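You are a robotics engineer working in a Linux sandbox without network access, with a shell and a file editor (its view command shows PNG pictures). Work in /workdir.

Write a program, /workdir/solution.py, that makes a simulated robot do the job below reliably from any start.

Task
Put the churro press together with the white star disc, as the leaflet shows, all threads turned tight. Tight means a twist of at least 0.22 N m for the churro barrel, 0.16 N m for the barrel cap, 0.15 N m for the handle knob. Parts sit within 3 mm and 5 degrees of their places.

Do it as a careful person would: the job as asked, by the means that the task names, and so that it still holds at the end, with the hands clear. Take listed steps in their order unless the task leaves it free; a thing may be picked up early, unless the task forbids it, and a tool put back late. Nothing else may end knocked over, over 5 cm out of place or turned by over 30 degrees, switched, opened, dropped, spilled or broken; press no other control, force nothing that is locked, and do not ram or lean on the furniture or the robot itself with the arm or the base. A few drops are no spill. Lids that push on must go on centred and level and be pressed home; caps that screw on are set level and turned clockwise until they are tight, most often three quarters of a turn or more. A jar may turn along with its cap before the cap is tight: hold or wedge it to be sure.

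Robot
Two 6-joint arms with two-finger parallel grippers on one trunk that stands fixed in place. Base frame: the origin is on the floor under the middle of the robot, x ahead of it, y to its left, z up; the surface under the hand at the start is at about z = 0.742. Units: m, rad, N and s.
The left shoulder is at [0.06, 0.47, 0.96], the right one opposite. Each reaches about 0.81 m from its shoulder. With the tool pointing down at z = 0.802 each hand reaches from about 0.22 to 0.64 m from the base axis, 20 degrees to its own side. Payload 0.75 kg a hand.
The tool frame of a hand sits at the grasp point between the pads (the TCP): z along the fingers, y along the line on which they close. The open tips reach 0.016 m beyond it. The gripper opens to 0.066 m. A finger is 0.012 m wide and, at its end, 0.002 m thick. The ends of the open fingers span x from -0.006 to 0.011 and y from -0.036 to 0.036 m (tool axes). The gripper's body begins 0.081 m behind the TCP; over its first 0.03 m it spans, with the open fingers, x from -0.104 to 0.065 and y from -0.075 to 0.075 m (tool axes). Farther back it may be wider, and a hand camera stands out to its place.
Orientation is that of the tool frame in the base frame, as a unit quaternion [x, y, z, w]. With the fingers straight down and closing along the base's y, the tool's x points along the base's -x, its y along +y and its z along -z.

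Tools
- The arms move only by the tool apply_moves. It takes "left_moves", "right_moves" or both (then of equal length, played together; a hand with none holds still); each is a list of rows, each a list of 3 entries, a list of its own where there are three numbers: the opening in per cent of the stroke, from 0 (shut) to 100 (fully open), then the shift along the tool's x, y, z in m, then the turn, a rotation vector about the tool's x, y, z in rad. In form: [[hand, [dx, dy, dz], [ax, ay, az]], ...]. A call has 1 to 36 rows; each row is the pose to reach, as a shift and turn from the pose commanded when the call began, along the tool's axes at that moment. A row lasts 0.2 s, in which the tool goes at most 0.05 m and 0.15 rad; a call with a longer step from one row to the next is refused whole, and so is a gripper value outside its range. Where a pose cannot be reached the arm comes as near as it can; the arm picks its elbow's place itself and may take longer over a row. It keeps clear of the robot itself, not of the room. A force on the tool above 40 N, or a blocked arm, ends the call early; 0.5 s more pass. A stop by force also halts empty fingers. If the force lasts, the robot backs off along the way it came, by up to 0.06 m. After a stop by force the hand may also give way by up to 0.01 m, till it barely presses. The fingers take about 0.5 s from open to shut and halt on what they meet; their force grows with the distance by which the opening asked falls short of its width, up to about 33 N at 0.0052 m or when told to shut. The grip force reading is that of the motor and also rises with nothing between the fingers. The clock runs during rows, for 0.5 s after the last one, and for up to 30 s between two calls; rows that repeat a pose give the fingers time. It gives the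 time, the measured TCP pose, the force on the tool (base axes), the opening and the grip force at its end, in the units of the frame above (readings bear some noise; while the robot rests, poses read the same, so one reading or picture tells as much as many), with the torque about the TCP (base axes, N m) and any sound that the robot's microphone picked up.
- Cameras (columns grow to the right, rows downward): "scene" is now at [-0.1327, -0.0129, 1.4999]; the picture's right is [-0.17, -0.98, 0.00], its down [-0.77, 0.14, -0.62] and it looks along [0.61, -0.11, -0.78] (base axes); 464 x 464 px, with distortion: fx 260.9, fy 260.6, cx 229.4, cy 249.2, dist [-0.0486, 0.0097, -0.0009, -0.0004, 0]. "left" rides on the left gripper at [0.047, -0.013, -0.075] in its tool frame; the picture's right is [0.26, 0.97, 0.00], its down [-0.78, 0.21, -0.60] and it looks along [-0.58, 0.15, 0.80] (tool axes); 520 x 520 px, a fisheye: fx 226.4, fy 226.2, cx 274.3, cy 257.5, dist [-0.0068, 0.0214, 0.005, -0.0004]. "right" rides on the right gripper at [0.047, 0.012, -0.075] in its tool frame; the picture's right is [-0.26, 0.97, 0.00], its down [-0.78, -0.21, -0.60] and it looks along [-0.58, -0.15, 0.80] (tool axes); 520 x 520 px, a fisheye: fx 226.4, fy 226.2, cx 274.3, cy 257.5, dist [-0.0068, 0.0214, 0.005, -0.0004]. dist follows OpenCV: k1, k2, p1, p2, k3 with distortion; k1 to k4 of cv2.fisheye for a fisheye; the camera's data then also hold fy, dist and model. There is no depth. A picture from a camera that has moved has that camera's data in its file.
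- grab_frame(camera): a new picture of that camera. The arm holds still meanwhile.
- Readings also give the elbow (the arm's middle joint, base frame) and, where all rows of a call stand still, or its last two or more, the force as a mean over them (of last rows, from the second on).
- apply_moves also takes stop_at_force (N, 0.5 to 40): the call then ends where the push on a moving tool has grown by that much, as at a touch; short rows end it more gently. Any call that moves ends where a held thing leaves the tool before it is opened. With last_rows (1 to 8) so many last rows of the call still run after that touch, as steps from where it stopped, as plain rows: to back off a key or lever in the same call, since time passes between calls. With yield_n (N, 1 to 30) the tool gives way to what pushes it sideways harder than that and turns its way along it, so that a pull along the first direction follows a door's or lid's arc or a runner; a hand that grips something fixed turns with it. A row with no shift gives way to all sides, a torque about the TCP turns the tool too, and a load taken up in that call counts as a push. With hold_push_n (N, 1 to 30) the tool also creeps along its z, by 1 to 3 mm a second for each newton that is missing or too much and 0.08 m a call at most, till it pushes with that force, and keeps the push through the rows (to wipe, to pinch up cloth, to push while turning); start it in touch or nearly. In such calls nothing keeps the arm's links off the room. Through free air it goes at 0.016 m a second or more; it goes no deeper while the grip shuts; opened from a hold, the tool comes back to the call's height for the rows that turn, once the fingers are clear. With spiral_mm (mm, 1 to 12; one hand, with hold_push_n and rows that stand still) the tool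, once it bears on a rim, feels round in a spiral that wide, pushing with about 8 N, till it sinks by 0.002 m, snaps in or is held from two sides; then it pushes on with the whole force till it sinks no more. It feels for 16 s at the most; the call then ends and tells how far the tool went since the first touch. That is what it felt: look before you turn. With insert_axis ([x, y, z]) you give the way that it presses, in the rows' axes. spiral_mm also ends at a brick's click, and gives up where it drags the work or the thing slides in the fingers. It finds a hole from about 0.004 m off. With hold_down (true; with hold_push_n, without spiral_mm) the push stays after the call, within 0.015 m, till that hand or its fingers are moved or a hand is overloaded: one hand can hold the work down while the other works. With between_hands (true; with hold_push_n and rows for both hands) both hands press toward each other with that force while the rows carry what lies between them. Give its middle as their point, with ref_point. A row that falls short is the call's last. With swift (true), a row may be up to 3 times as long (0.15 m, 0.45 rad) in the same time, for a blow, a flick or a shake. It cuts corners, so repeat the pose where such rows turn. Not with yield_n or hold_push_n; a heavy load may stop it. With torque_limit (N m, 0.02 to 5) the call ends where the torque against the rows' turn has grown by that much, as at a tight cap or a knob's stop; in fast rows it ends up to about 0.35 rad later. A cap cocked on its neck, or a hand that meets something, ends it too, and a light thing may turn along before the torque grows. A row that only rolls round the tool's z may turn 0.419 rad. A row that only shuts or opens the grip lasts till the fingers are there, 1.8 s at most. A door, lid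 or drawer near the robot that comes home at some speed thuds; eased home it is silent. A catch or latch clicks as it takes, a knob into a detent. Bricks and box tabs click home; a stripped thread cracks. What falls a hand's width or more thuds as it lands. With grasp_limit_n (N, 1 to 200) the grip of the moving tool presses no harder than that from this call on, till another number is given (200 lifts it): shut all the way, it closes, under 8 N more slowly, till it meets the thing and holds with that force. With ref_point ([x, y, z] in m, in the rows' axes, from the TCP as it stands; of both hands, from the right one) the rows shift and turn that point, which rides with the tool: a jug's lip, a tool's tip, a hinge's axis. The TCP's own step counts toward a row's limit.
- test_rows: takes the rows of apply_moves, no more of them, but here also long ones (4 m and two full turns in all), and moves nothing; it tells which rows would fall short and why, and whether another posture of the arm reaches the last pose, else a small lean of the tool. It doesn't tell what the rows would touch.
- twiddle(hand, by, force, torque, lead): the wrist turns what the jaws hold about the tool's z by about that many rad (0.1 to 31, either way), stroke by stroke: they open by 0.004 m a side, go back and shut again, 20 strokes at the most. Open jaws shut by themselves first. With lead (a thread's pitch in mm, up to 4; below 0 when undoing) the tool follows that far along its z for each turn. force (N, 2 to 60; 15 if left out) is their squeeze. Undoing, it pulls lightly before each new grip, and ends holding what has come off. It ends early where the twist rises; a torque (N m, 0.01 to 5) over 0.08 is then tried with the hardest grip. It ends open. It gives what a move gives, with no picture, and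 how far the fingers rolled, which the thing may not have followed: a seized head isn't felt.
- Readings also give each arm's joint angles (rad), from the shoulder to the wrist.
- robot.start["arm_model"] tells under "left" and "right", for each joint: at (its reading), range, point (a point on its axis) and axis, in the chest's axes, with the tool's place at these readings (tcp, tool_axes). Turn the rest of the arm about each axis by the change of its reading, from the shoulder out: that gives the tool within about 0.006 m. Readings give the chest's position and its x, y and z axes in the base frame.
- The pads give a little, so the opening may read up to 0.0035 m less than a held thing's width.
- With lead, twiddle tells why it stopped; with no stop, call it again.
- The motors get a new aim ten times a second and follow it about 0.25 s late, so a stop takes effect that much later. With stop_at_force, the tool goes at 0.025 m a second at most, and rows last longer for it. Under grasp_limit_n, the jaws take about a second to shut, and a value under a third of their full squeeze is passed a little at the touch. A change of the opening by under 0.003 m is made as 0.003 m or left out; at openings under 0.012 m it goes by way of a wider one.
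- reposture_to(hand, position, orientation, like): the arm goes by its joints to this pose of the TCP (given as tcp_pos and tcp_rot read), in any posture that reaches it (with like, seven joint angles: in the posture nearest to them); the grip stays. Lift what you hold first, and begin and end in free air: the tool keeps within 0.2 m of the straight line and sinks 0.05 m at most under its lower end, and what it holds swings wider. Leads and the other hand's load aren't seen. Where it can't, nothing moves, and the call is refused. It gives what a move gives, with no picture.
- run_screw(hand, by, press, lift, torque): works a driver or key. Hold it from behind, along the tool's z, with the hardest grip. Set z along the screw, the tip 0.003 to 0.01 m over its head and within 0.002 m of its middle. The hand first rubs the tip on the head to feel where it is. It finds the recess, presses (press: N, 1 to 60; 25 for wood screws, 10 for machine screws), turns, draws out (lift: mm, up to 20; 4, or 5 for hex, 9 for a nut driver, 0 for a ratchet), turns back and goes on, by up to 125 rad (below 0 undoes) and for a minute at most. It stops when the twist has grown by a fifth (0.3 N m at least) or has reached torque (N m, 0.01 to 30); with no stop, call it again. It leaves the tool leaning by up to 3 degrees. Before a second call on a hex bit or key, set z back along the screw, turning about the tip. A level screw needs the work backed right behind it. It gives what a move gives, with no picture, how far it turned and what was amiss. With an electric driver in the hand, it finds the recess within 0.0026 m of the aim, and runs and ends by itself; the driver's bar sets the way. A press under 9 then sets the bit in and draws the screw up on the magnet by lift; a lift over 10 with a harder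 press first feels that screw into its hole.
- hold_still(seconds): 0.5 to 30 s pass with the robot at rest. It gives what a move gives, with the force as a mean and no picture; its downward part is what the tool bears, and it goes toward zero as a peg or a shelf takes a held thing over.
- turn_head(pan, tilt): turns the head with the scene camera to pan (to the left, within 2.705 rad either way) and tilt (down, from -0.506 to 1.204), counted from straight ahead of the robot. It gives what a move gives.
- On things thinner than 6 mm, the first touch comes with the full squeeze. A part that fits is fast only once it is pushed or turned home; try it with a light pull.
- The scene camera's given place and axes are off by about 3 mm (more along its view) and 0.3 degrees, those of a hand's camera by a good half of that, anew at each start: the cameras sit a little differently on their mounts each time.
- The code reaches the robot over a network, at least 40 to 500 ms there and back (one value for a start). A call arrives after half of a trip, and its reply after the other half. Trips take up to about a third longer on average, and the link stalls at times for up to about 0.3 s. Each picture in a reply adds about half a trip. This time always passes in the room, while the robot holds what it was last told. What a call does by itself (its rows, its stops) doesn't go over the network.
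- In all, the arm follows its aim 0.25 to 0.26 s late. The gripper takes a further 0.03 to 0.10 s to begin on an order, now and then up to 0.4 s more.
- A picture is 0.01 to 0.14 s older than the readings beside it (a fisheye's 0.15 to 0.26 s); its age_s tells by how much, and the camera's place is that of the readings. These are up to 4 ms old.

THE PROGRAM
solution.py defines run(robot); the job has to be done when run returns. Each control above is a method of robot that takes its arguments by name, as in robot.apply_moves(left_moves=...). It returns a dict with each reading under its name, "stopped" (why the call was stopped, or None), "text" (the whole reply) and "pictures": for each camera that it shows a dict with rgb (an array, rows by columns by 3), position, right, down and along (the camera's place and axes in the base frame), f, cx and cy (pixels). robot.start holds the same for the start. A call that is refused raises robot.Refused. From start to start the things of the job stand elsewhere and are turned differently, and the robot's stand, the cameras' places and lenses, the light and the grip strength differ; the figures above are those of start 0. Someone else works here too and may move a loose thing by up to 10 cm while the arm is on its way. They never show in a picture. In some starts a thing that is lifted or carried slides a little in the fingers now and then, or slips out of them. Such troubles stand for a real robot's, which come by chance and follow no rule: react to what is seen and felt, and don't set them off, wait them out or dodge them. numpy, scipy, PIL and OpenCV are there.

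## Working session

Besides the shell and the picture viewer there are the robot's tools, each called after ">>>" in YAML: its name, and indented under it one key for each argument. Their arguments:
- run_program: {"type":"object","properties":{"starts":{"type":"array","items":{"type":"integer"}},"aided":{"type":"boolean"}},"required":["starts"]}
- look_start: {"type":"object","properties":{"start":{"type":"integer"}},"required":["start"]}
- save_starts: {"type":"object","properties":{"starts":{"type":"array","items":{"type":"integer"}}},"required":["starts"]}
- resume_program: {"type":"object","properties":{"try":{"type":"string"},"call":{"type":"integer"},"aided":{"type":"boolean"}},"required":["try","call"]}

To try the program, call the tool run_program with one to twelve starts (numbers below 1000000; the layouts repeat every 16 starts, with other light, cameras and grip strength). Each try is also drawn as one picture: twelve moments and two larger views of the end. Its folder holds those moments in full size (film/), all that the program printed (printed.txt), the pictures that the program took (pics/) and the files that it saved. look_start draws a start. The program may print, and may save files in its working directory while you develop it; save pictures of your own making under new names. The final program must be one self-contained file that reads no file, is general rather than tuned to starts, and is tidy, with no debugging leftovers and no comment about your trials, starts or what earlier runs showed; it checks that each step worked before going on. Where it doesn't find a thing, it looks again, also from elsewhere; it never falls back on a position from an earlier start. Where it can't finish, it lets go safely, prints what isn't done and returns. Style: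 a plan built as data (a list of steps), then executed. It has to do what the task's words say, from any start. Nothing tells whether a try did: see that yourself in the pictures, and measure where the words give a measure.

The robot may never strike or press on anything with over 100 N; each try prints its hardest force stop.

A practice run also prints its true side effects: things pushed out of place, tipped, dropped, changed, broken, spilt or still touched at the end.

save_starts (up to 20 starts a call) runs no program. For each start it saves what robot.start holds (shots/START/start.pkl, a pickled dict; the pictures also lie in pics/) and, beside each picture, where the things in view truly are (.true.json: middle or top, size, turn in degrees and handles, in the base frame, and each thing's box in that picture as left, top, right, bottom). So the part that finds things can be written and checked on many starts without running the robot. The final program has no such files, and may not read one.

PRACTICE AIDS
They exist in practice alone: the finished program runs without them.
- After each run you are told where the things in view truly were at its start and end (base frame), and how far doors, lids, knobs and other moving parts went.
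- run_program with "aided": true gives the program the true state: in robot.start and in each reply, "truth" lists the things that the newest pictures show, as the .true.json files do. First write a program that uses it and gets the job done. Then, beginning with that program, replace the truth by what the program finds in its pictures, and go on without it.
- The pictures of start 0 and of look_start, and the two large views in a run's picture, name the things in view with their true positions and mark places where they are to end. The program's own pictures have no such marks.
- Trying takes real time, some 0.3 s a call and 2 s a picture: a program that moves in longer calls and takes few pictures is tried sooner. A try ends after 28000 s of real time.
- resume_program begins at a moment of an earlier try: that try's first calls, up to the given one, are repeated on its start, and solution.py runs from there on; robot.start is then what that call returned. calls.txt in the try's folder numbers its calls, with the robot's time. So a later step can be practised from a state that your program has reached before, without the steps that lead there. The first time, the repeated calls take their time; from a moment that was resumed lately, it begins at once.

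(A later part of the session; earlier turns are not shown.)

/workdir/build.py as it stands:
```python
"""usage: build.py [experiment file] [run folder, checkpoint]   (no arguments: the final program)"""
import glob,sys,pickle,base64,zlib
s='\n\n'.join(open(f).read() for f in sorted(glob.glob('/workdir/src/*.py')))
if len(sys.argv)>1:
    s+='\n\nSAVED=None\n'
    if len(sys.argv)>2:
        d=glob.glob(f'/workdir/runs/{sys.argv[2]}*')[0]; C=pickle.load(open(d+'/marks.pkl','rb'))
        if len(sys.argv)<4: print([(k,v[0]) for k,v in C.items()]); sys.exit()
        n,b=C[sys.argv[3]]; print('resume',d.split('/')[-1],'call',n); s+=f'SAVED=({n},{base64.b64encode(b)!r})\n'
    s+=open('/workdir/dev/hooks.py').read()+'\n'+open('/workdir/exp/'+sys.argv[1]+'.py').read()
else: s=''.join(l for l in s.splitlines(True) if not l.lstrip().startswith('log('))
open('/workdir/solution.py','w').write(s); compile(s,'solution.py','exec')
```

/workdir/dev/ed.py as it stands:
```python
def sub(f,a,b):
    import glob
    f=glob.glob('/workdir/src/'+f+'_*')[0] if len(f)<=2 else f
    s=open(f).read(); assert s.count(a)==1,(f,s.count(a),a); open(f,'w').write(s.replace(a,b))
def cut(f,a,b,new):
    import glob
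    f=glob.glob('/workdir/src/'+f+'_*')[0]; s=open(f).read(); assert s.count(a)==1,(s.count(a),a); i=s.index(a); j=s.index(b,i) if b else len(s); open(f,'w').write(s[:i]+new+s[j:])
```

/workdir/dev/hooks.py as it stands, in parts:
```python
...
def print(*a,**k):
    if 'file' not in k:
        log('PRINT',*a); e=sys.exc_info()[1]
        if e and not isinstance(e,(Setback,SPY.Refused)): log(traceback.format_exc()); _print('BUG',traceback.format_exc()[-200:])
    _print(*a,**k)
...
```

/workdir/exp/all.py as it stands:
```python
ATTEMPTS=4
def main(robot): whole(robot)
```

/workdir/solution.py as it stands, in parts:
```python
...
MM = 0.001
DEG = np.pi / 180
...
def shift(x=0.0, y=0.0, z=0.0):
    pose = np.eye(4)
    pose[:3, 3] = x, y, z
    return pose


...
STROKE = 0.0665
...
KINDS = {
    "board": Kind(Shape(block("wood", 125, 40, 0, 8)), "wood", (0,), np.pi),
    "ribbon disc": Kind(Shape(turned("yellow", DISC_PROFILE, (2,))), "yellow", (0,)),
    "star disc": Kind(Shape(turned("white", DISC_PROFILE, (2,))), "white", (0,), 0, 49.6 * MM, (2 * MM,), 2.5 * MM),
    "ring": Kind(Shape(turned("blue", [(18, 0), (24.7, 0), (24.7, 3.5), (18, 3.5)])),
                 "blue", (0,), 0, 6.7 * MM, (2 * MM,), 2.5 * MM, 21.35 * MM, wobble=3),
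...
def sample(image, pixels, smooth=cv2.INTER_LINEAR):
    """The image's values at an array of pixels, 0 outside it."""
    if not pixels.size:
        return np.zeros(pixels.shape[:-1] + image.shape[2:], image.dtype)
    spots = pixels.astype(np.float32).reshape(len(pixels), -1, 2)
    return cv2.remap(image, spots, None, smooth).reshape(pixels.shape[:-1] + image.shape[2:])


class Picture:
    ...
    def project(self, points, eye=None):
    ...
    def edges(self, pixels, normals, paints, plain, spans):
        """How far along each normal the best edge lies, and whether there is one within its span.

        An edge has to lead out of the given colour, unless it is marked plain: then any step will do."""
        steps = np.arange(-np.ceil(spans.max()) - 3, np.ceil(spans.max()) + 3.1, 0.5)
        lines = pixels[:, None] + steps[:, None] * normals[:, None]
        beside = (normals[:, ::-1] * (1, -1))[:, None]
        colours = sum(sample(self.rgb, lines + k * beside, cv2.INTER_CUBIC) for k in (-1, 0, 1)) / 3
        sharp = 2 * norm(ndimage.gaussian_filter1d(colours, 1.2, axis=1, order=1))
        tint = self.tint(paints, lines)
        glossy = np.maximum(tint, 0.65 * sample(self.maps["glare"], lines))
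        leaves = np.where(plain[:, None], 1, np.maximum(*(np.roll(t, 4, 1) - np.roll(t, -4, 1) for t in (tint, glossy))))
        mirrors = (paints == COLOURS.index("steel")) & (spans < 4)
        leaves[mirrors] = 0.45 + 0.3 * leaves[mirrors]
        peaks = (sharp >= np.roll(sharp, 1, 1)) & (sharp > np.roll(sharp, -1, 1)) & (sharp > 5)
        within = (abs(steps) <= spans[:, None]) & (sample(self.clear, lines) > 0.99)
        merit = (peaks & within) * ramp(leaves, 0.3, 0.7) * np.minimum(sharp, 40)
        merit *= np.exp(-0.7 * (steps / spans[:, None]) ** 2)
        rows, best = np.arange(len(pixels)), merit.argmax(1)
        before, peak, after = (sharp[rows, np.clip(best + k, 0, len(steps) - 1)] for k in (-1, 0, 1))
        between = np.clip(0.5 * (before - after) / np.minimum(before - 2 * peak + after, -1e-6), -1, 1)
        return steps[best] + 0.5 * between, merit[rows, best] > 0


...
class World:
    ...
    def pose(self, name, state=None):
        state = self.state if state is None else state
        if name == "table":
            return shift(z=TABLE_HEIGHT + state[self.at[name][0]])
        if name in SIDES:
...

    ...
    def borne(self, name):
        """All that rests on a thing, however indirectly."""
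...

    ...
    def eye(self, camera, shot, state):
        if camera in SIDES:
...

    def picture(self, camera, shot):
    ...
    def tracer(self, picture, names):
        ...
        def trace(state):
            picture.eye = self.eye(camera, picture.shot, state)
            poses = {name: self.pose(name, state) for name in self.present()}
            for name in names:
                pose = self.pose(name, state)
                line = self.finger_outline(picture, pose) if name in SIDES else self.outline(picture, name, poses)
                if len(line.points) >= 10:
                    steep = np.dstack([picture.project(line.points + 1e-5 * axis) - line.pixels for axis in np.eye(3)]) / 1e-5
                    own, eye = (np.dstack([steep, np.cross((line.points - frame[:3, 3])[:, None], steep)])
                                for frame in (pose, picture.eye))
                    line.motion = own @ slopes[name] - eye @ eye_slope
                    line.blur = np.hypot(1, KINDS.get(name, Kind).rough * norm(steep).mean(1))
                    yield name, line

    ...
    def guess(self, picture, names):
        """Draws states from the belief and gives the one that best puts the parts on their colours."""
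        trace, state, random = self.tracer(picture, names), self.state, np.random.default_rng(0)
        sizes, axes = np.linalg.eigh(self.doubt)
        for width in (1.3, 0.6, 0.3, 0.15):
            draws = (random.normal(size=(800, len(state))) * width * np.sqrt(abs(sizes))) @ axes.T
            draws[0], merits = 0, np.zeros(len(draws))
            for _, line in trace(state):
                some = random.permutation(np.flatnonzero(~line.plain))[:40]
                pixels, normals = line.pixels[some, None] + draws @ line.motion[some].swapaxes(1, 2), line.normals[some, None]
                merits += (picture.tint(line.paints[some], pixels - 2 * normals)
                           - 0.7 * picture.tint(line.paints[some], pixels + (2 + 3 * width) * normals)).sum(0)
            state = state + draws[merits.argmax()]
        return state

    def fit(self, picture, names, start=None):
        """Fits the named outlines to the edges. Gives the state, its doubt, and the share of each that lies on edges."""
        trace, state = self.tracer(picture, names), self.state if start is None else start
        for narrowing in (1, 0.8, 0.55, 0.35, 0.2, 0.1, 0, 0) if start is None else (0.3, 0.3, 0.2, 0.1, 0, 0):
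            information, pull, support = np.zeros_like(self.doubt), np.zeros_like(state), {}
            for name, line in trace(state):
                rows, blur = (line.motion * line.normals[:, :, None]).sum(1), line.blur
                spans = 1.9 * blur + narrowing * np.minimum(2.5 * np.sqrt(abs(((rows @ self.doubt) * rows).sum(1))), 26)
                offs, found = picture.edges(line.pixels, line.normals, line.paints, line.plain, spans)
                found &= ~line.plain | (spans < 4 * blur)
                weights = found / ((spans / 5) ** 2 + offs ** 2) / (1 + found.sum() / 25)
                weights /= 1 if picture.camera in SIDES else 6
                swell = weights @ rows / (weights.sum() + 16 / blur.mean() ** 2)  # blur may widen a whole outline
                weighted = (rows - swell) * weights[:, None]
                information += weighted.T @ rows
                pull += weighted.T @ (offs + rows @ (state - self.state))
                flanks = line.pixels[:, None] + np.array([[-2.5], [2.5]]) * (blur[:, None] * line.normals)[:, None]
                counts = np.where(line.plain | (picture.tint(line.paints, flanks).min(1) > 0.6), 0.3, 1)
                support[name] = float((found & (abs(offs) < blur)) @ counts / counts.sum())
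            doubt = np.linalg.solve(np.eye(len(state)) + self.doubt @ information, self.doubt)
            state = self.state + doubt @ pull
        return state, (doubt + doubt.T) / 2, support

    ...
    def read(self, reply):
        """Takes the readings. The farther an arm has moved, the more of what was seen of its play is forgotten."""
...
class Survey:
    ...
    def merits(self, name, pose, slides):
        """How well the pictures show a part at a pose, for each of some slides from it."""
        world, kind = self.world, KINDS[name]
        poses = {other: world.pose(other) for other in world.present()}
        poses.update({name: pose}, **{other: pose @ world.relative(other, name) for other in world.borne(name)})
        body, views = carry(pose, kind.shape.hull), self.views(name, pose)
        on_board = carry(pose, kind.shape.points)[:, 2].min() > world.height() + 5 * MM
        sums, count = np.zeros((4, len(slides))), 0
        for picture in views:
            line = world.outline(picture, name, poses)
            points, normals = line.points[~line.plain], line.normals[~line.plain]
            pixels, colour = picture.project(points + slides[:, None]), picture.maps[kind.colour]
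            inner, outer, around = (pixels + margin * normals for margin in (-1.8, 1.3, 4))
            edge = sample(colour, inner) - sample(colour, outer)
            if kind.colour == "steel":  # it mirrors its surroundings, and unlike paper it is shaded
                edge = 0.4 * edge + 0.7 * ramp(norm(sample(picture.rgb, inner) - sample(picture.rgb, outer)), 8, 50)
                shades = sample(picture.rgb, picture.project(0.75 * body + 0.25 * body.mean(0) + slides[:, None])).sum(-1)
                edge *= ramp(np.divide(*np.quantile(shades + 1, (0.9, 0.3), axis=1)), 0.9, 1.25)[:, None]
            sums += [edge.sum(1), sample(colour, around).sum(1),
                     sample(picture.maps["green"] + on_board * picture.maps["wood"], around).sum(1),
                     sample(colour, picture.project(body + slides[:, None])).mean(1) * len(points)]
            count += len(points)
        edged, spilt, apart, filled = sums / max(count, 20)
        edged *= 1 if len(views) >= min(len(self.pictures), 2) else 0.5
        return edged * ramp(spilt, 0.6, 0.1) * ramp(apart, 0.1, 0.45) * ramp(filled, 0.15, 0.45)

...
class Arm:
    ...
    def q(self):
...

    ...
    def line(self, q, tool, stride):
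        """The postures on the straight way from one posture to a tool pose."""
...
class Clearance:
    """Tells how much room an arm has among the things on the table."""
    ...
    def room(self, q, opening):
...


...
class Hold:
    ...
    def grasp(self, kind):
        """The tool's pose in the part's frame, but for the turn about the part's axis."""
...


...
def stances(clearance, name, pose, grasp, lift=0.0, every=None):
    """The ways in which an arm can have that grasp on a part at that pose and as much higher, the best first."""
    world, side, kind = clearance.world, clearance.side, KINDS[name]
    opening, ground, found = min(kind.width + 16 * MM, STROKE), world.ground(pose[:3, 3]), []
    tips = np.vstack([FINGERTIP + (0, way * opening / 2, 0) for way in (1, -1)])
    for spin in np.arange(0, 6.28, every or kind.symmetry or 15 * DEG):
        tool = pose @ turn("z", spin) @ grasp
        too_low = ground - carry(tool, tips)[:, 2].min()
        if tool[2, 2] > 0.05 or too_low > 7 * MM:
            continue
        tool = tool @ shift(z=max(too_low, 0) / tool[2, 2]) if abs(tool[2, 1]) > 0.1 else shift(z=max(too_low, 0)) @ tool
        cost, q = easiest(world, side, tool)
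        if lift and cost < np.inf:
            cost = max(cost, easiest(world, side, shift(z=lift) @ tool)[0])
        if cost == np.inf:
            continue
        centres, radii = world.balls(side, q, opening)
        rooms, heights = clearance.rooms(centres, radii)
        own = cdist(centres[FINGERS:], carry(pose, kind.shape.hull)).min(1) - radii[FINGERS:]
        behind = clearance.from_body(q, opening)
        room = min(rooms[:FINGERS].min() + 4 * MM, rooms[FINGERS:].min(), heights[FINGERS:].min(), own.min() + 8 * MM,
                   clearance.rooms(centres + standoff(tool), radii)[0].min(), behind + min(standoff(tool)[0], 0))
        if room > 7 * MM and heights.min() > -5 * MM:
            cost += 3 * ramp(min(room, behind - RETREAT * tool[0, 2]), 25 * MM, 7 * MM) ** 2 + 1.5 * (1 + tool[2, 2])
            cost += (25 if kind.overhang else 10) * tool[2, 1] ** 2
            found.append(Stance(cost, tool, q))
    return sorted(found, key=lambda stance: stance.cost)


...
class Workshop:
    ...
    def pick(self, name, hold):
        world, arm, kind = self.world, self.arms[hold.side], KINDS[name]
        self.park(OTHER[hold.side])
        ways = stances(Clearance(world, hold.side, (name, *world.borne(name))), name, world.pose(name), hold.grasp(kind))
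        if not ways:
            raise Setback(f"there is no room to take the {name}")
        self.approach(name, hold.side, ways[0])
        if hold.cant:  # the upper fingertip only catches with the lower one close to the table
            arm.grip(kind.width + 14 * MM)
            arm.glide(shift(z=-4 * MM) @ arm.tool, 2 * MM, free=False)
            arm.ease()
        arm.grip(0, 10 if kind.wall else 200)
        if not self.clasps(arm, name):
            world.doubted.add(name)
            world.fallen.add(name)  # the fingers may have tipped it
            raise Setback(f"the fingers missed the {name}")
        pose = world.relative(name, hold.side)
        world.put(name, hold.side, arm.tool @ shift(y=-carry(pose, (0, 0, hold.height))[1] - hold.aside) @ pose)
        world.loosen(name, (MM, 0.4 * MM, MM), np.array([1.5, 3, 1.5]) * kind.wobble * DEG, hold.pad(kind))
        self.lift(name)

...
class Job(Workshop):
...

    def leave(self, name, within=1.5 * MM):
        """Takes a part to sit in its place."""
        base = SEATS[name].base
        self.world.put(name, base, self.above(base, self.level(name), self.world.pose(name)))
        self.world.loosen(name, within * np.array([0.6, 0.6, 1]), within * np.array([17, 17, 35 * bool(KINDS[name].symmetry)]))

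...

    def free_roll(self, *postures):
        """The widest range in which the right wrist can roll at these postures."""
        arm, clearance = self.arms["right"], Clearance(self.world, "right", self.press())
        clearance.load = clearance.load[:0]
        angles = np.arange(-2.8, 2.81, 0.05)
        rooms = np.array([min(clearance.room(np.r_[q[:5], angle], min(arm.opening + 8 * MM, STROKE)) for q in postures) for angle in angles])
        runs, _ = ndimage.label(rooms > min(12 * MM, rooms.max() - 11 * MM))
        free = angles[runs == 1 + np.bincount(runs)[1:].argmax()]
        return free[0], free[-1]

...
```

```bash
cd /workdir && cat > dev/e_.py <<'EOF'
from ed import *
sub('c','''        leaves = np.where(plain[:, None], 1, np.maximum(*(np.roll(t, 4, 1) - np.roll(t, -4, 1) for t in (tint, glossy))))
''','''        leaves = np.maximum(*(np.roll(each, 4, 1) - np.roll(each, -4, 1) for each in (tint, glossy)))
        leaves[plain] = 1
''')
sub('c','''                    steep = np.dstack([picture.project(line.points + 1e-5 * axis) - line.pixels for axis in np.eye(3)]) / 1e-5
''','''                    steep = np.dstack([picture.project(line.points + 1e-5 * axis) - line.pixels
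                                       for axis in np.eye(3)]) / 1e-5
''')
sub('c','''                pixels, normals = line.pixels[some, None] + draws @ line.motion[some].swapaxes(1, 2), line.normals[some, None]
''','''                pixels = line.pixels[some, None] + draws @ line.motion[some].swapaxes(1, 2)
                normals = line.normals[some, None]
''')
sub('c','''"""Fits the named outlines to the edges. Gives the state, its doubt, and the share of each that lies on edges."""''','''"""Fits the named outlines to the edges. Gives the state, its doubt, and the share of each that is on edges."""''')
sub('cs','''                shades = sample(picture.rgb, picture.project(0.75 * body + 0.25 * body.mean(0) + slides[:, None])).sum(-1)
''','''                core = picture.project(0.75 * body + 0.25 * body.mean(0) + slides[:, None])
                shades = sample(picture.rgb, core).sum(-1)
''')
sub('e','''        tool = tool @ shift(z=max(too_low, 0) / tool[2, 2]) if abs(tool[2, 1]) > 0.1 else shift(z=max(too_low, 0)) @ tool
''','''        if too_low > 0:
            tool = tool @ shift(z=too_low / tool[2, 2]) if abs(tool[2, 1]) > 0.1 else shift(z=too_low) @ tool
''')
sub('f','''        ways = stances(Clearance(world, hold.side, (name, *world.borne(name))), name, world.pose(name), hold.grasp(kind))
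''','''        clearance = Clearance(world, hold.side, (name, *world.borne(name)))
        ways = stances(clearance, name, world.pose(name), hold.grasp(kind))
''')
sub('g','''    def leave(self, name, within=1.5 * MM):''','''    def leave(self, name):''')
sub('g','''within * np.array([0.6, 0.6, 1]), within * np.array([17, 17, 35 * bool(KINDS[name].symmetry)]))''','''(0.9 * MM, 0.9 * MM, 1.5 * MM), DEG * np.array([1.5, 1.5, 3 * (name == "handle")]))''')
sub('g','''        rooms = np.array([min(clearance.room(np.r_[q[:5], angle], min(arm.opening + 8 * MM, STROKE)) for q in postures) for angle in angles])
''','''        opening = min(arm.opening + 8 * MM, STROKE)
        rooms = np.array([min(clearance.room(np.r_[q[:5], angle], opening) for q in stations) for angle in angles])
''')
sub('g','''def free_roll(self, *postures):''','''def free_roll(self, *stations):''')
EOF
(cd dev; python e_.py); python build.py; awk 'length>120{print FILENAME": "FNR": "length}' solution.py; python build.py all; sed -i 's/^ATTEMPTS=4/ATTEMPTS=5/' exp/all.py; python build.py all
```

```text
(no output)
```

>>> run_program:
  starts: [94,95,96,97,98,99,100,101,102,103,104,105]
  aided: true

```text
start 94: the program ran to its end; ended at 1228 s after 647 calls; force stops 0; side effects: none; picture: runs/053_start94/film.png
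truly, at the start (base frame, m): churro press foot middle [0.455, -0.005, 0.758], turned 98.0 degrees; star disc middle [0.49, 0.184, 0.761], turned 95.0 degrees; sealing ring middle [0.406, 0.176, 0.76], turned 95.0 degrees; plunger middle [0.504, -0.264, 0.826], turned -20.0 degrees; cross handle middle [0.326, -0.024, 0.747], turned 7.0 degrees; churro barrel middle [0.431, -0.139, 0.767], turned -83.0 degrees; barrel cap middle [0.624, -0.206, 0.75], turned -160.0 degrees; handle knob middle [0.469, 0.09, 0.749], turned 139.0 degrees; disc board middle [0.49, 0.184, 0.749], turned -85.0 degrees; ribbon disc middle [0.575, 0.192, 0.761], turned 95.0 degrees; clamp bar middle [0.519, 0.32, 0.747], turned -88.0 degrees; hoof yoke middle [0.527, 0.395, 0.776], turned -88.0 degrees; leaflet middle [0.763, 0.094, 0.873], turned -91.0 degrees
truly, at the end (base frame, m): churro press foot middle [0.344, -0.076, 0.758], turned 146.0 degrees; plunger middle [0.344, -0.077, 0.854], turned 49.0 degrees; cross handle middle [0.344, -0.077, 0.925], turned 49.0 degrees; churro barrel middle [0.344, -0.076, 0.828], turned -76.0 degrees; barrel cap middle [0.344, -0.076, 0.889], turned -85.0 degrees; handle knob middle [0.344, -0.077, 0.942], turned -161.0 degrees; wooden post middle [0.359, 0.497, 0.754], turned -88.0 degrees; wooden brace middle [0.349, 0.697, 0.749], turned -88.0 degrees; hoof yoke middle [0.527, 0.395, 0.776], turned -88.0 degrees; ham stand board middle [0.52, 0.645, 0.764], turned -88.0 degrees; brown pizza box right front ear middle [0.497, -0.677, 0.741], turned to -0.0 degrees (shut 90.0, open 0.0); glide ring middle [0.355, 0.795, 0.744], turned 92.0 degrees
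truly, parts that move: brown pizza box right front ear turns from 90 (shut) to 0 (open) degrees: -0 at the start, -0 to -0 on the way, -0 at the end; brown pizza box inner wall turns from 90 (shut) to 0 (open) degrees: 0 at the start, 0 to 0 on the way, 0 at the end; brown pizza box wall top turns from 90 (shut) to 0 (open) degrees: -0 at the start, -0 to -0 on the way, -0 at the end; brown pizza box front wall turns from 90 (shut) to 0 (open) degrees: -0 at the start, -0 to -0 on the way, -0 at the end
done 13 calls 646

start 95: the program ran to its end; ended at 1276 s after 725 calls; force stops 0; side effects: none; picture: runs/053_start95/film.png
truly, at the start (base frame, m): churro press foot middle [0.515, 0.191, 0.763], turned -177.0 degrees; star disc middle [0.485, 0.309, 0.766], turned 110.0 degrees; sealing ring middle [0.405, 0.28, 0.765], turned 110.0 degrees; plunger middle [0.485, -0.152, 0.831], turned 79.0 degrees; cross handle middle [0.532, -0.038, 0.752], turned -99.0 degrees; churro barrel middle [0.361, 0.049, 0.772], turned 74.0 degrees; barrel cap middle [0.404, -0.073, 0.755], turned 147.0 degrees; handle knob middle [0.51, 0.094, 0.754], turned 4.0 degrees; disc board middle [0.485, 0.309, 0.754], turned -70.0 degrees; ribbon disc middle [0.565, 0.337, 0.766], turned 110.0 degrees; clamp bar middle [0.473, 0.442, 0.752], turned -83.0 degrees; hoof yoke middle [0.474, 0.518, 0.781], turned -83.0 degrees
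truly, at the end (base frame, m): churro press foot middle [0.331, -0.087, 0.763], turned 158.0 degrees; plunger middle [0.331, -0.087, 0.859], turned 137.0 degrees; cross handle middle [0.331, -0.087, 0.93], turned -132.0 degrees; churro barrel middle [0.331, -0.087, 0.833], turned 91.0 degrees; barrel cap middle [0.331, -0.087, 0.894], turned 77.0 degrees; handle knob middle [0.331, -0.087, 0.947], turned 3.0 degrees; wooden post middle [0.297, 0.604, 0.759], turned -83.0 degrees; hoof yoke middle [0.474, 0.518, 0.781], turned -83.0 degrees; clamp bar middle [0.473, 0.442, 0.752], turned -83.0 degrees; wooden brace middle [0.269, 0.802, 0.754], turned -83.0 degrees; brown pizza box right front ear middle [0.542, -0.553, 0.746], turned to -0.0 degrees (shut 90.0, open 0.0); ham stand board middle [0.444, 0.766, 0.769], turned -83.0 degrees
truly, parts that move: brown pizza box right front ear turns from 90 (shut) to 0 (open) degrees: -0 at the start, -0 to -0 on the way, -0 at the end; brown pizza box inner wall turns from 90 (shut) to 0 (open) degrees: 0 at the start, 0 to 0 on the way, 0 at the end; brown pizza box wall top turns from 90 (shut) to 0 (open) degrees: -0 at the start, -0 to -0 on the way, -0 at the end; brown pizza box front wall turns from 90 (shut) to 0 (open) degrees: -0 at the start, -0 to -0 on the way, -0 at the end
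done 13 calls 724

start 96: the program ran to its end; ended at 1786 s after 835 calls; force stops 0; side effects: none; picture: runs/053_start96/film.png
truly, at the start (base frame, m): churro press foot middle [0.578, -0.172, 0.76], turned 139.0 degrees; star disc middle [0.415, 0.167, 0.763], turned 88.0 degrees; sealing ring middle [0.33, 0.17, 0.762], turned 88.0 degrees; plunger middle [0.397, -0.033, 0.828], turned 10.0 degrees; cross handle middle [0.485, 0.036, 0.749], turned 152.0 degrees; churro barrel middle [0.71, -0.286, 0.768], turned 114.0 degrees; barrel cap middle [0.404, -0.182, 0.752], turned 12.0 degrees; handle knob middle [0.483, -0.167, 0.751], turned -68.0 degrees; disc board middle [0.415, 0.167, 0.751], turned -92.0 degrees; ribbon disc middle [0.5, 0.163, 0.763], turned 88.0 degrees
truly, at the end (base frame, m): churro press foot middle [0.333, -0.076, 0.76], turned 110.0 degrees; cross handle middle [0.333, -0.076, 0.927], turned 50.0 degrees; churro barrel middle [0.333, -0.076, 0.83], turned 17.0 degrees; barrel cap middle [0.333, -0.076, 0.891], turned 28.0 degrees; handle knob middle [0.333, -0.076, 0.944], turned -53.0 degrees; wooden post middle [0.397, 0.473, 0.756], turned -92.0 degrees; wooden brace middle [0.4, 0.673, 0.751], turned -92.0 degrees; brown pizza box right front ear middle [0.46, -0.708, 0.743], turned to -0.0 degrees (shut 90.0, open 0.0); glide ring middle [0.413, 0.77, 0.746], turned 88.0 degrees
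truly, parts that move: brown pizza box right front ear turns from 90 (shut) to 0 (open) degrees: -0 at the start, -0 to -0 on the way, -0 at the end; brown pizza box inner wall turns from 90 (shut) to 0 (open) degrees: 0 at the start, 0 to 0 on the way, 0 at the end
drop_in star disc: the star disc is not where it should be
drop_in star disc: the star disc does not sit in its place
put_on handle: the left arm fell short: stopped in row 6 (left hand): the held thing left the tool; the commanded pose is now the measured one
done 13 calls 834

start 97: the program ran to its end; ended at 1171 s after 675 calls; force stops 0; side effects: none; picture: runs/053_start97/film.png
truly, at the start (base frame, m): churro press foot middle [0.586, -0.044, 0.762], turned -85.0 degrees; star disc middle [0.412, 0.283, 0.765], turned 76.0 degrees; sealing ring middle [0.33, 0.303, 0.764], turned 76.0 degrees; plunger middle [0.474, -0.045, 0.83], turned 49.0 degrees; cross handle middle [0.366, -0.054, 0.751], turned -50.0 degrees; churro barrel middle [0.548, 0.058, 0.771], turned -178.0 degrees; barrel cap middle [0.395, 0.126, 0.754], turned -55.0 degrees; handle knob middle [0.532, 0.151, 0.754], turned -9.0 degrees; disc board middle [0.412, 0.283, 0.753], turned -104.0 degrees; ribbon disc middle [0.495, 0.262, 0.765], turned 76.0 degrees; clamp bar middle [0.519, 0.388, 0.751], turned -90.0 degrees; hoof yoke middle [0.529, 0.463, 0.78], turned -90.0 degrees; leaflet middle [0.764, 0.086, 0.877], turned -92.0 degrees; wooden post middle [0.365, 0.57, 0.758], turned -90.0 degrees
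truly, at the end (base frame, m): churro press foot middle [0.332, -0.075, 0.762], turned 119.0 degrees; plunger middle [0.332, -0.075, 0.858], turned 53.0 degrees; cross handle middle [0.332, -0.075, 0.929], turned -130.0 degrees; churro barrel middle [0.332, -0.075, 0.832], turned -25.0 degrees; barrel cap middle [0.332, -0.075, 0.893], turned -47.0 degrees; handle knob middle [0.332, -0.074, 0.946], turned 91.0 degrees; wooden post middle [0.365, 0.57, 0.758], turned -90.0 degrees; brown pizza box right front ear middle [0.466, -0.608, 0.746], turned to -0.0 degrees (shut 90.0, open 0.0); wooden brace middle [0.361, 0.77, 0.753], turned -90.0 degrees; hoof yoke middle [0.529, 0.463, 0.78], turned -90.0 degrees; disc board middle [0.413, 0.286, 0.753], turned -105.0 degrees; brown pizza box right side middle [0.466, -0.726, 0.746], turned to 0.0 degrees (shut 90.0, open 0.0); clamp bar middle [0.519, 0.388, 0.751], turned -90.0 degrees
truly, parts that move: brown pizza box right front ear turns from 90 (shut) to 0 (open) degrees: -0 at the start, -0 to -0 on the way, -0 at the end; brown pizza box right side turns from 90 (shut) to 0 (open) degrees: 0 at the start, 0 to 0 on the way, 0 at the end; brown pizza box inner wall turns from 90 (shut) to 0 (open) degrees: 0 at the start, 0 to 0 on the way, 0 at the end; brown pizza box wall top turns from 90 (shut) to 0 (open) degrees: -0 at the start, -0 to -0 on the way, -0 at the end; brown pizza box front wall turns from 90 (shut) to 0 (open) degrees: -0 at the start, -0 to -0 on the way, -0 at the end
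done 13 calls 674

start 98: the program ran to its end; ended at 1194 s after 701 calls; force stops 0; side effects: none; picture: runs/053_start98/film.png
truly, at the start (base frame, m): churro press foot middle [0.464, 0.131, 0.765], turned 174.0 degrees; star disc middle [0.393, 0.275, 0.768], turned 92.0 degrees; sealing ring middle [0.308, 0.271, 0.767], turned 92.0 degrees; plunger middle [0.356, 0.097, 0.833], turned -86.0 degrees; cross handle middle [0.555, -0.039, 0.754], turned -176.0 degrees; churro barrel middle [0.334, -0.097, 0.774], turned 70.0 degrees; barrel cap middle [0.597, 0.122, 0.757], turned -77.0 degrees; handle knob middle [0.445, 0.388, 0.756], turned 168.0 degrees; disc board middle [0.393, 0.275, 0.756], turned -88.0 degrees; ribbon disc middle [0.478, 0.279, 0.768], turned 92.0 degrees; clamp bar middle [0.48, 0.455, 0.754], turned -83.0 degrees; hoof yoke middle [0.481, 0.53, 0.783], turned -83.0 degrees
truly, at the end (base frame, m): churro press foot middle [0.337, -0.074, 0.765], turned -160.0 degrees; cross handle middle [0.338, -0.074, 0.932], turned 49.0 degrees; churro barrel middle [0.337, -0.074, 0.835], turned -64.0 degrees; barrel cap middle [0.337, -0.074, 0.896], turned -107.0 degrees; handle knob middle [0.338, -0.074, 0.949], turned 122.0 degrees; wooden post middle [0.305, 0.617, 0.761], turned -83.0 degrees; hoof yoke middle [0.481, 0.53, 0.783], turned -83.0 degrees; clamp bar middle [0.48, 0.455, 0.754], turned -83.0 degrees; disc board middle [0.397, 0.275, 0.756], turned -88.0 degrees; wooden brace middle [0.277, 0.815, 0.756], turned -83.0 degrees; brown pizza box right front ear middle [0.549, -0.54, 0.748], turned to -0.0 degrees (shut 90.0, open 0.0)
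truly, parts that move: brown pizza box right front ear turns from 90 (shut) to 0 (open) degrees: -0 at the start, -0 to -0 on the way, -0 at the end; brown pizza box inner wall turns from 90 (shut) to 0 (open) degrees: 0 at the start, 0 to 0 on the way, 0 at the end; brown pizza box wall top turns from 90 (shut) to 0 (open) degrees: -0 at the start, -0 to -0 on the way, -0 at the end; brown pizza box front wall turns from 90 (shut) to 0 (open) degrees: -0 at the start, -0 to -0 on the way, -0 at the end
done 13 calls 700

start 99: the program ran to its end; ended at 1302 s after 637 calls; force stops 0; side effects: none; picture: runs/053_start99/film.png
truly, at the start (base frame, m): churro press foot middle [0.568, -0.169, 0.748], turned 168.0 degrees; star disc middle [0.509, 0.162, 0.751], turned 85.0 degrees; sealing ring middle [0.424, 0.169, 0.75], turned 85.0 degrees; plunger middle [0.504, -0.264, 0.816], turned -18.0 degrees; cross handle middle [0.586, 0.035, 0.737], turned 61.0 degrees; churro barrel middle [0.367, -0.172, 0.757], turned 170.0 degrees; barrel cap middle [0.388, -0.007, 0.74], turned -96.0 degrees; handle knob middle [0.451, -0.086, 0.74], turned 177.0 degrees; disc board middle [0.509, 0.162, 0.739], turned -95.0 degrees; ribbon disc middle [0.593, 0.155, 0.751], turned 85.0 degrees; clamp bar middle [0.515, 0.262, 0.737], turned -89.0 degrees; hoof yoke middle [0.523, 0.337, 0.766], turned -89.0 degrees
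truly, at the end (base frame, m): churro press foot middle [0.297, -0.074, 0.748], turned 172.0 degrees; plunger middle [0.297, -0.074, 0.844], turned -44.0 degrees; cross handle middle [0.297, -0.074, 0.915], turned -129.0 degrees; churro barrel middle [0.297, -0.074, 0.818], turned -73.0 degrees; barrel cap middle [0.297, -0.074, 0.879], turned -157.0 degrees; handle knob middle [0.297, -0.074, 0.932], turned 174.0 degrees; wooden post middle [0.356, 0.44, 0.744], turned -89.0 degrees; wooden brace middle [0.347, 0.64, 0.739], turned -89.0 degrees; glide ring middle [0.355, 0.738, 0.735], turned 91.0 degrees; ham stand board middle [0.518, 0.587, 0.755], turned -89.0 degrees
truly, parts that move: brown pizza box inner wall turns from 90 (shut) to 0 (open) degrees: 0 at the start, 0 to 0 on the way, 0 at the end
done 13 calls 636

start 100: the program ran to its end; ended at 1530 s after 679 calls; force stops 0; side effects: none; picture: runs/053_start100/film.png
truly, at the start (base frame, m): churro press foot middle [0.445, 0.068, 0.76], turned 9.0 degrees; star disc middle [0.437, 0.236, 0.763], turned 90.0 degrees; sealing ring middle [0.352, 0.236, 0.762], turned 90.0 degrees; plunger middle [0.647, -0.116, 0.828], turned -59.0 degrees; cross handle middle [0.407, -0.213, 0.749], turned 31.0 degrees; churro barrel middle [0.443, -0.091, 0.768], turned -159.0 degrees; barrel cap middle [0.618, 0.081, 0.752], turned 178.0 degrees; handle knob middle [0.597, 0.166, 0.751], turned -11.0 degrees; disc board middle [0.437, 0.236, 0.751], turned -90.0 degrees; ribbon disc middle [0.522, 0.236, 0.763], turned 90.0 degrees; clamp bar middle [0.531, 0.384, 0.749], turned -86.0 degrees
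truly, at the end (base frame, m): churro press foot middle [0.347, -0.039, 0.76], turned -62.0 degrees; cross handle middle [0.347, -0.039, 0.927], turned 100.0 degrees; churro barrel middle [0.347, -0.039, 0.83], turned -104.0 degrees; barrel cap middle [0.347, -0.039, 0.891], turned -141.0 degrees; handle knob middle [0.346, -0.04, 0.944], turned -83.0 degrees; wooden post middle [0.363, 0.554, 0.756], turned -86.0 degrees; wooden brace middle [0.345, 0.753, 0.751], turned -86.0 degrees; hoof yoke middle [0.535, 0.459, 0.778], turned -86.0 degrees
truly, parts that move: brown pizza box inner wall turns from 90 (shut) to 0 (open) degrees: 0 at the start, 0 to 0 on the way, 0 at the end; brown pizza box wall top turns from 90 (shut) to 0 (open) degrees: -0 at the start, -0 to -0 on the way, -0 at the end; brown pizza box right front ear turns from 90 (shut) to 0 (open) degrees: -0 at the start, -0 to -0 on the way, -0 at the end; brown pizza box front wall turns from 90 (shut) to 0 (open) degrees: -0 at the start, -0 to -0 on the way, -0 at the end
put_on handle: the right arm fell short: stopped in row 5 (right hand): the held thing left the tool; the commanded pose is now the measured one
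done 13 calls 678

start 101: the program ran to its end; ended at 1190 s after 683 calls; force stops 0; side effects: none; picture: runs/053_start101/film.png
truly, at the start (base frame, m): churro press foot middle [0.576, -0.242, 0.767], turned 58.0 degrees; star disc middle [0.671, 0.154, 0.77], turned 59.0 degrees; sealing ring middle [0.598, 0.198, 0.769], turned 59.0 degrees; plunger middle [0.648, -0.139, 0.835], turned 63.0 degrees; cross handle middle [0.453, -0.097, 0.756], turned 111.0 degrees; churro barrel middle [0.546, 0.056, 0.776], turned -86.0 degrees; barrel cap middle [0.36, -0.051, 0.759], turned 39.0 degrees; handle knob middle [0.432, 0.017, 0.758], turned -117.0 degrees; brown pizza box inner wall middle [0.253, -0.573, 0.75], turned to 0.0 degrees (shut 90.0, open 0.0)
truly, at the end (base frame, m): churro press foot middle [0.322, -0.09, 0.767], turned 40.0 degrees; plunger middle [0.322, -0.09, 0.863], turned 138.0 degrees; cross handle middle [0.322, -0.09, 0.934], turned -130.0 degrees; churro barrel middle [0.322, -0.09, 0.837], turned 148.0 degrees; barrel cap middle [0.322, -0.09, 0.898], turned 130.0 degrees; handle knob middle [0.322, -0.09, 0.951], turned -162.0 degrees; brown pizza box inner wall middle [0.253, -0.573, 0.75], turned to 0.0 degrees (shut 90.0, open 0.0); brown pizza box wall top middle [0.236, -0.594, 0.75], turned to -0.0 degrees (shut 90.0, open 0.0); brown pizza box front wall middle [0.218, -0.615, 0.75], turned to -0.0 degrees (shut 90.0, open 0.0); brown pizza box left front ear middle [0.303, -0.685, 0.75], turned to -0.0 degrees (shut 90.0, open 0.0); brown pizza box middle [0.142, -0.702, 0.75], turned 139.0 degrees; brown pizza box right side middle [0.059, -0.63, 0.75], turned to 0.0 degrees (shut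 90.0, open 0.0); brown pizza box left side middle [0.226, -0.774, 0.75], turned to 0.0 degrees (shut 90.0, open 0.0)
truly, parts that move: brown pizza box inner wall turns from 90 (shut) to 0 (open) degrees: 0 at the start, 0 to 0 on the way, 0 at the end; brown pizza box wall top turns from 90 (shut) to 0 (open) degrees: -0 at the start, -0 to -0 on the way, -0 at the end; brown pizza box front wall turns from 90 (shut) to 0 (open) degrees: -0 at the start, -0 to -0 on the way, -0 at the end; brown pizza box left front ear turns from 90 (shut) to 0 (open) degrees: -0 at the start, -0 to -0 on the way, -0 at the end; brown pizza box right side turns from 90 (shut) to 0 (open) degrees: 0 at the start, 0 to 0 on the way, 0 at the end; brown pizza box left side turns from 90 (shut) to 0 (open) degrees: 0 at the start, 0 to 0 on the way, 0 at the end; brown pizza box right front ear turns from 90 (shut) to 0 (open) degrees: -0 at the start, -0 to -0 on the way, -0 at the end
site foot: the right arm fell short: stopped in row 9 (right hand): the held thing left the tool; the commanded pose is now the measured one
done 13 calls 682

start 102: the program ran to its end; ended at 1417 s after 745 calls; force stops 0; side effects: none; picture: runs/053_start102/film.png
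truly, at the start (base frame, m): churro press foot middle [0.58, 0.179, 0.751], turned -148.0 degrees; star disc middle [0.509, 0.339, 0.754], turned 98.0 degrees; sealing ring middle [0.424, 0.327, 0.753], turned 98.0 degrees; plunger middle [0.307, 0.027, 0.82], turned 86.0 degrees; cross handle middle [0.456, -0.17, 0.741], turned 143.0 degrees; churro barrel middle [0.431, 0.048, 0.76], turned 18.0 degrees; barrel cap middle [0.488, -0.067, 0.743], turned 73.0 degrees; handle knob middle [0.603, -0.02, 0.743], turned 14.0 degrees; disc board middle [0.509, 0.339, 0.742], turned -82.0 degrees; ribbon disc middle [0.593, 0.351, 0.754], turned 98.0 degrees; clamp bar middle [0.508, 0.432, 0.74], turned -85.0 degrees; hoof yoke middle [0.511, 0.507, 0.769], turned -85.0 degrees
truly, at the end (base frame, m): churro press foot middle [0.345, -0.077, 0.751], turned 132.0 degrees; plunger middle [0.345, -0.077, 0.848], turned 45.0 degrees; cross handle middle [0.344, -0.077, 0.919], turned -132.0 degrees; churro barrel middle [0.345, -0.077, 0.821], turned -1.0 degrees; barrel cap middle [0.345, -0.077, 0.883], turned -178.0 degrees; handle knob middle [0.344, -0.077, 0.935], turned 106.0 degrees; wooden post middle [0.337, 0.598, 0.747], turned -85.0 degrees; hoof yoke middle [0.511, 0.507, 0.769], turned -85.0 degrees; clamp bar middle [0.508, 0.432, 0.74], turned -85.0 degrees; wooden brace middle [0.314, 0.797, 0.742], turned -85.0 degrees
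truly, parts that move: brown pizza box inner wall turns from 90 (shut) to 0 (open) degrees: 0 at the start, 0 to 0 on the way, 0 at the end; brown pizza box wall top turns from 90 (shut) to 0 (open) degrees: -0 at the start, -0 to -0 on the way, -0 at the end; brown pizza box right front ear turns from 90 (shut) to 0 (open) degrees: -0 at the start, -0 to -0 on the way, -0 at the end; brown pizza box front wall turns from 90 (shut) to 0 (open) degrees: -0 at the start, -0 to -0 on the way, -0 at the end
site foot: the left arm fell short: stopped in row 7 (left hand): the held thing left the tool; the commanded pose is now the measured one
put_on handle: the right arm fell short: stopped in row 5 (right hand): the held thing left the tool; the commanded pose is now the measured one
done 13 calls 744

start 103: the program ran to its end; ended at 1148 s after 679 calls; force stops 0; side effects: none; picture: runs/053_start103/film.png
truly, at the start (base frame, m): churro press foot middle [0.551, 0.115, 0.76], turned -4.0 degrees; star disc middle [0.452, 0.271, 0.763], turned 102.0 degrees; sealing ring middle [0.369, 0.254, 0.762], turned 102.0 degrees; plunger middle [0.385, -0.16, 0.828], turned 24.0 degrees; cross handle middle [0.362, -0.044, 0.749], turned 148.0 degrees; churro barrel middle [0.505, -0.096, 0.769], turned 36.0 degrees; barrel cap middle [0.444, 0.055, 0.752], turned -98.0 degrees; handle knob middle [0.566, 0.004, 0.751], turned 37.0 degrees; disc board middle [0.452, 0.271, 0.751], turned -78.0 degrees; ribbon disc middle [0.535, 0.288, 0.763], turned 102.0 degrees; clamp bar middle [0.51, 0.387, 0.749], turned -92.0 degrees
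truly, at the end (base frame, m): churro press foot middle [0.331, -0.051, 0.76], turned -29.0 degrees; plunger middle [0.331, -0.051, 0.856], turned 45.0 degrees; cross handle middle [0.331, -0.051, 0.927], turned 49.0 degrees; churro barrel middle [0.331, -0.051, 0.83], turned 170.0 degrees; barrel cap middle [0.331, -0.051, 0.891], turned -15.0 degrees; handle knob middle [0.331, -0.051, 0.944], turned 169.0 degrees; wooden post middle [0.361, 0.573, 0.756], turned -92.0 degrees; brown pizza box right front ear middle [0.429, -0.607, 0.743], turned to -0.0 degrees (shut 90.0, open 0.0); hoof yoke middle [0.522, 0.461, 0.778], turned -92.0 degrees; wooden brace middle [0.362, 0.774, 0.751], turned -92.0 degrees; brown pizza box right side middle [0.425, -0.724, 0.743], turned to 0.0 degrees (shut 90.0, open 0.0); clamp bar middle [0.51, 0.387, 0.749], turned -92.0 degrees; brown pizza box inner wall middle [0.541, -0.558, 0.743], turned to 0.0 degrees (shut 90.0, open 0.0); brown pizza box wall top middle [0.54, -0.585, 0.743], turned to -0.0 degrees (shut 90.0, open 0.0)
truly, parts that move: brown pizza box right front ear turns from 90 (shut) to 0 (open) degrees: -0 at the start, -0 to -0 on the way, -0 at the end; brown pizza box right side turns from 90 (shut) to 0 (open) degrees: 0 at the start, 0 to 0 on the way, 0 at the end; brown pizza box inner wall turns from 90 (shut) to 0 (open) degrees: 0 at the start, 0 to 0 on the way, 0 at the end; brown pizza box wall top turns from 90 (shut) to 0 (open) degrees: -0 at the start, -0 to -0 on the way, -0 at the end
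done 13 calls 678

start 104: the program ran to its end; ended at 1130 s after 659 calls; force stops 0; side effects: none; picture: runs/053_start104/film.png
truly, at the start (base frame, m): churro press foot middle [0.4, -0.201, 0.759], turned 35.0 degrees; star disc middle [0.459, 0.164, 0.762], turned 100.0 degrees; sealing ring middle [0.375, 0.149, 0.761], turned 100.0 degrees; plunger middle [0.462, 0.042, 0.827], turned 81.0 degrees; cross handle middle [0.567, -0.136, 0.748], turned 161.0 degrees; churro barrel middle [0.554, 0.02, 0.768], turned -19.0 degrees; barrel cap middle [0.349, 0.03, 0.751], turned 175.0 degrees; handle knob middle [0.295, -0.205, 0.751], turned 70.0 degrees; disc board middle [0.459, 0.164, 0.75], turned -80.0 degrees; ribbon disc middle [0.542, 0.179, 0.762], turned 100.0 degrees; clamp bar middle [0.533, 0.278, 0.748], turned -90.0 degrees; hoof yoke middle [0.543, 0.353, 0.777], turned -90.0 degrees
truly, at the end (base frame, m): churro press foot middle [0.337, -0.086, 0.759], turned 20.0 degrees; plunger middle [0.337, -0.086, 0.855], turned 47.0 degrees; cross handle middle [0.336, -0.086, 0.926], turned -129.0 degrees; churro barrel middle [0.337, -0.086, 0.829], turned 164.0 degrees; barrel cap middle [0.337, -0.086, 0.89], turned 144.0 degrees; handle knob middle [0.337, -0.086, 0.943], turned 177.0 degrees; wooden post middle [0.378, 0.46, 0.755], turned -90.0 degrees; wooden brace middle [0.374, 0.66, 0.75], turned -90.0 degrees; glide ring middle [0.383, 0.758, 0.746], turned 90.0 degrees; ham stand board middle [0.543, 0.603, 0.766], turned -90.0 degrees
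done 13 calls 658

start 105: the program ran to its end; ended at 1377 s after 747 calls; force stops 0; side effects: none; picture: runs/053_start105/film.png
truly, at the start (base frame, m): churro press foot middle [0.505, -0.173, 0.753], turned 138.0 degrees; star disc middle [0.512, 0.157, 0.756], turned 84.0 degrees; sealing ring middle [0.427, 0.166, 0.755], turned 84.0 degrees; plunger middle [0.631, -0.064, 0.821], turned -82.0 degrees; cross handle middle [0.377, -0.019, 0.742], turned -93.0 degrees; churro barrel middle [0.613, 0.029, 0.761], turned 8.0 degrees; barrel cap middle [0.642, -0.147, 0.745], turned -47.0 degrees; handle knob middle [0.424, 0.07, 0.744], turned -3.0 degrees; disc board middle [0.512, 0.157, 0.744], turned -96.0 degrees; ribbon disc middle [0.596, 0.149, 0.756], turned 84.0 degrees; brown pizza box inner wall middle [0.607, -0.571, 0.736], turned to 0.0 degrees (shut 90.0, open 0.0); brown pizza box right front ear middle [0.496, -0.622, 0.736], turned to -0.0 degrees (shut 90.0, open 0.0); brown pizza box wall top middle [0.607, -0.598, 0.736], turned to -0.0 degrees (shut 90.0, open 0.0)
truly, at the end (base frame, m): churro press foot middle [0.347, -0.146, 0.753], turned 38.0 degrees; plunger middle [0.347, -0.146, 0.849], turned 7.0 degrees; cross handle middle [0.347, -0.146, 0.92], turned -80.0 degrees; churro barrel middle [0.347, -0.146, 0.823], turned 101.0 degrees; barrel cap middle [0.347, -0.146, 0.884], turned -170.0 degrees; handle knob middle [0.347, -0.146, 0.937], turned -89.0 degrees; wooden post middle [0.408, 0.557, 0.749], turned -91.0 degrees; brown pizza box right front ear middle [0.496, -0.622, 0.736], turned to -0.0 degrees (shut 90.0, open 0.0); wooden brace middle [0.406, 0.757, 0.744], turned -91.0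 degrees
truly, parts that move: brown pizza box inner wall turns from 90 (shut) to 0 (open) degrees: 0 at the start, 0 to 0 on the way, 0 at the end; brown pizza box right front ear turns from 90 (shut) to 0 (open) degrees: -0 at the start, -0 to -0 on the way, -0 at the end; brown pizza box wall top turns from 90 (shut) to 0 (open) degrees: -0 at the start, -0 to -0 on the way, -0 at the end; brown pizza box front wall turns from 90 (shut) to 0 (open) degrees: -0 at the start, -0 to -0 on the way, -0 at the end
site foot: the foot is not where it should be
put_on barrel: the right arm fell short: stopped in row 13 (right hand): the held thing left the tool; the commanded pose is now the measured one
done 13 calls 746
```

```bash
cd /workdir && python build.py && wc -l solution.py && grep -n "log(\|tr(\|truth\|open(\|imwrite\|pickle" solution.py | head -20; ./lg 053_start96 | grep END | head -20; python -c "import ast,sys; ast.parse(open('solution.py').read()); print('ok')"
```

```text
2364 solution.py
1098:        self.reply = getattr(self.robot, control)(**arguments)
2344:                getattr(job, action)(name)
835 END foot [0.333, -0.076, 0.76] yaw 110.0 tilt 0
835 END star disc [0.336, -0.08, 0.763] yaw 75.0 tilt 0
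835 END ring [0.336, -0.08, 0.768] yaw 110.0 tilt 0
835 END barrel [0.333, -0.076, 0.83] yaw 17.0 tilt 0
835 END plunger [0.334, -0.077, 0.856] yaw -41.0 tilt 0
835 END cap [0.333, -0.076, 0.891] yaw 28.0 tilt 0
835 END handle [0.333, -0.076, 0.927] yaw 50.0 tilt 0
835 END knob [0.333, -0.076, 0.944] yaw -53.0 tilt 0
ok
```

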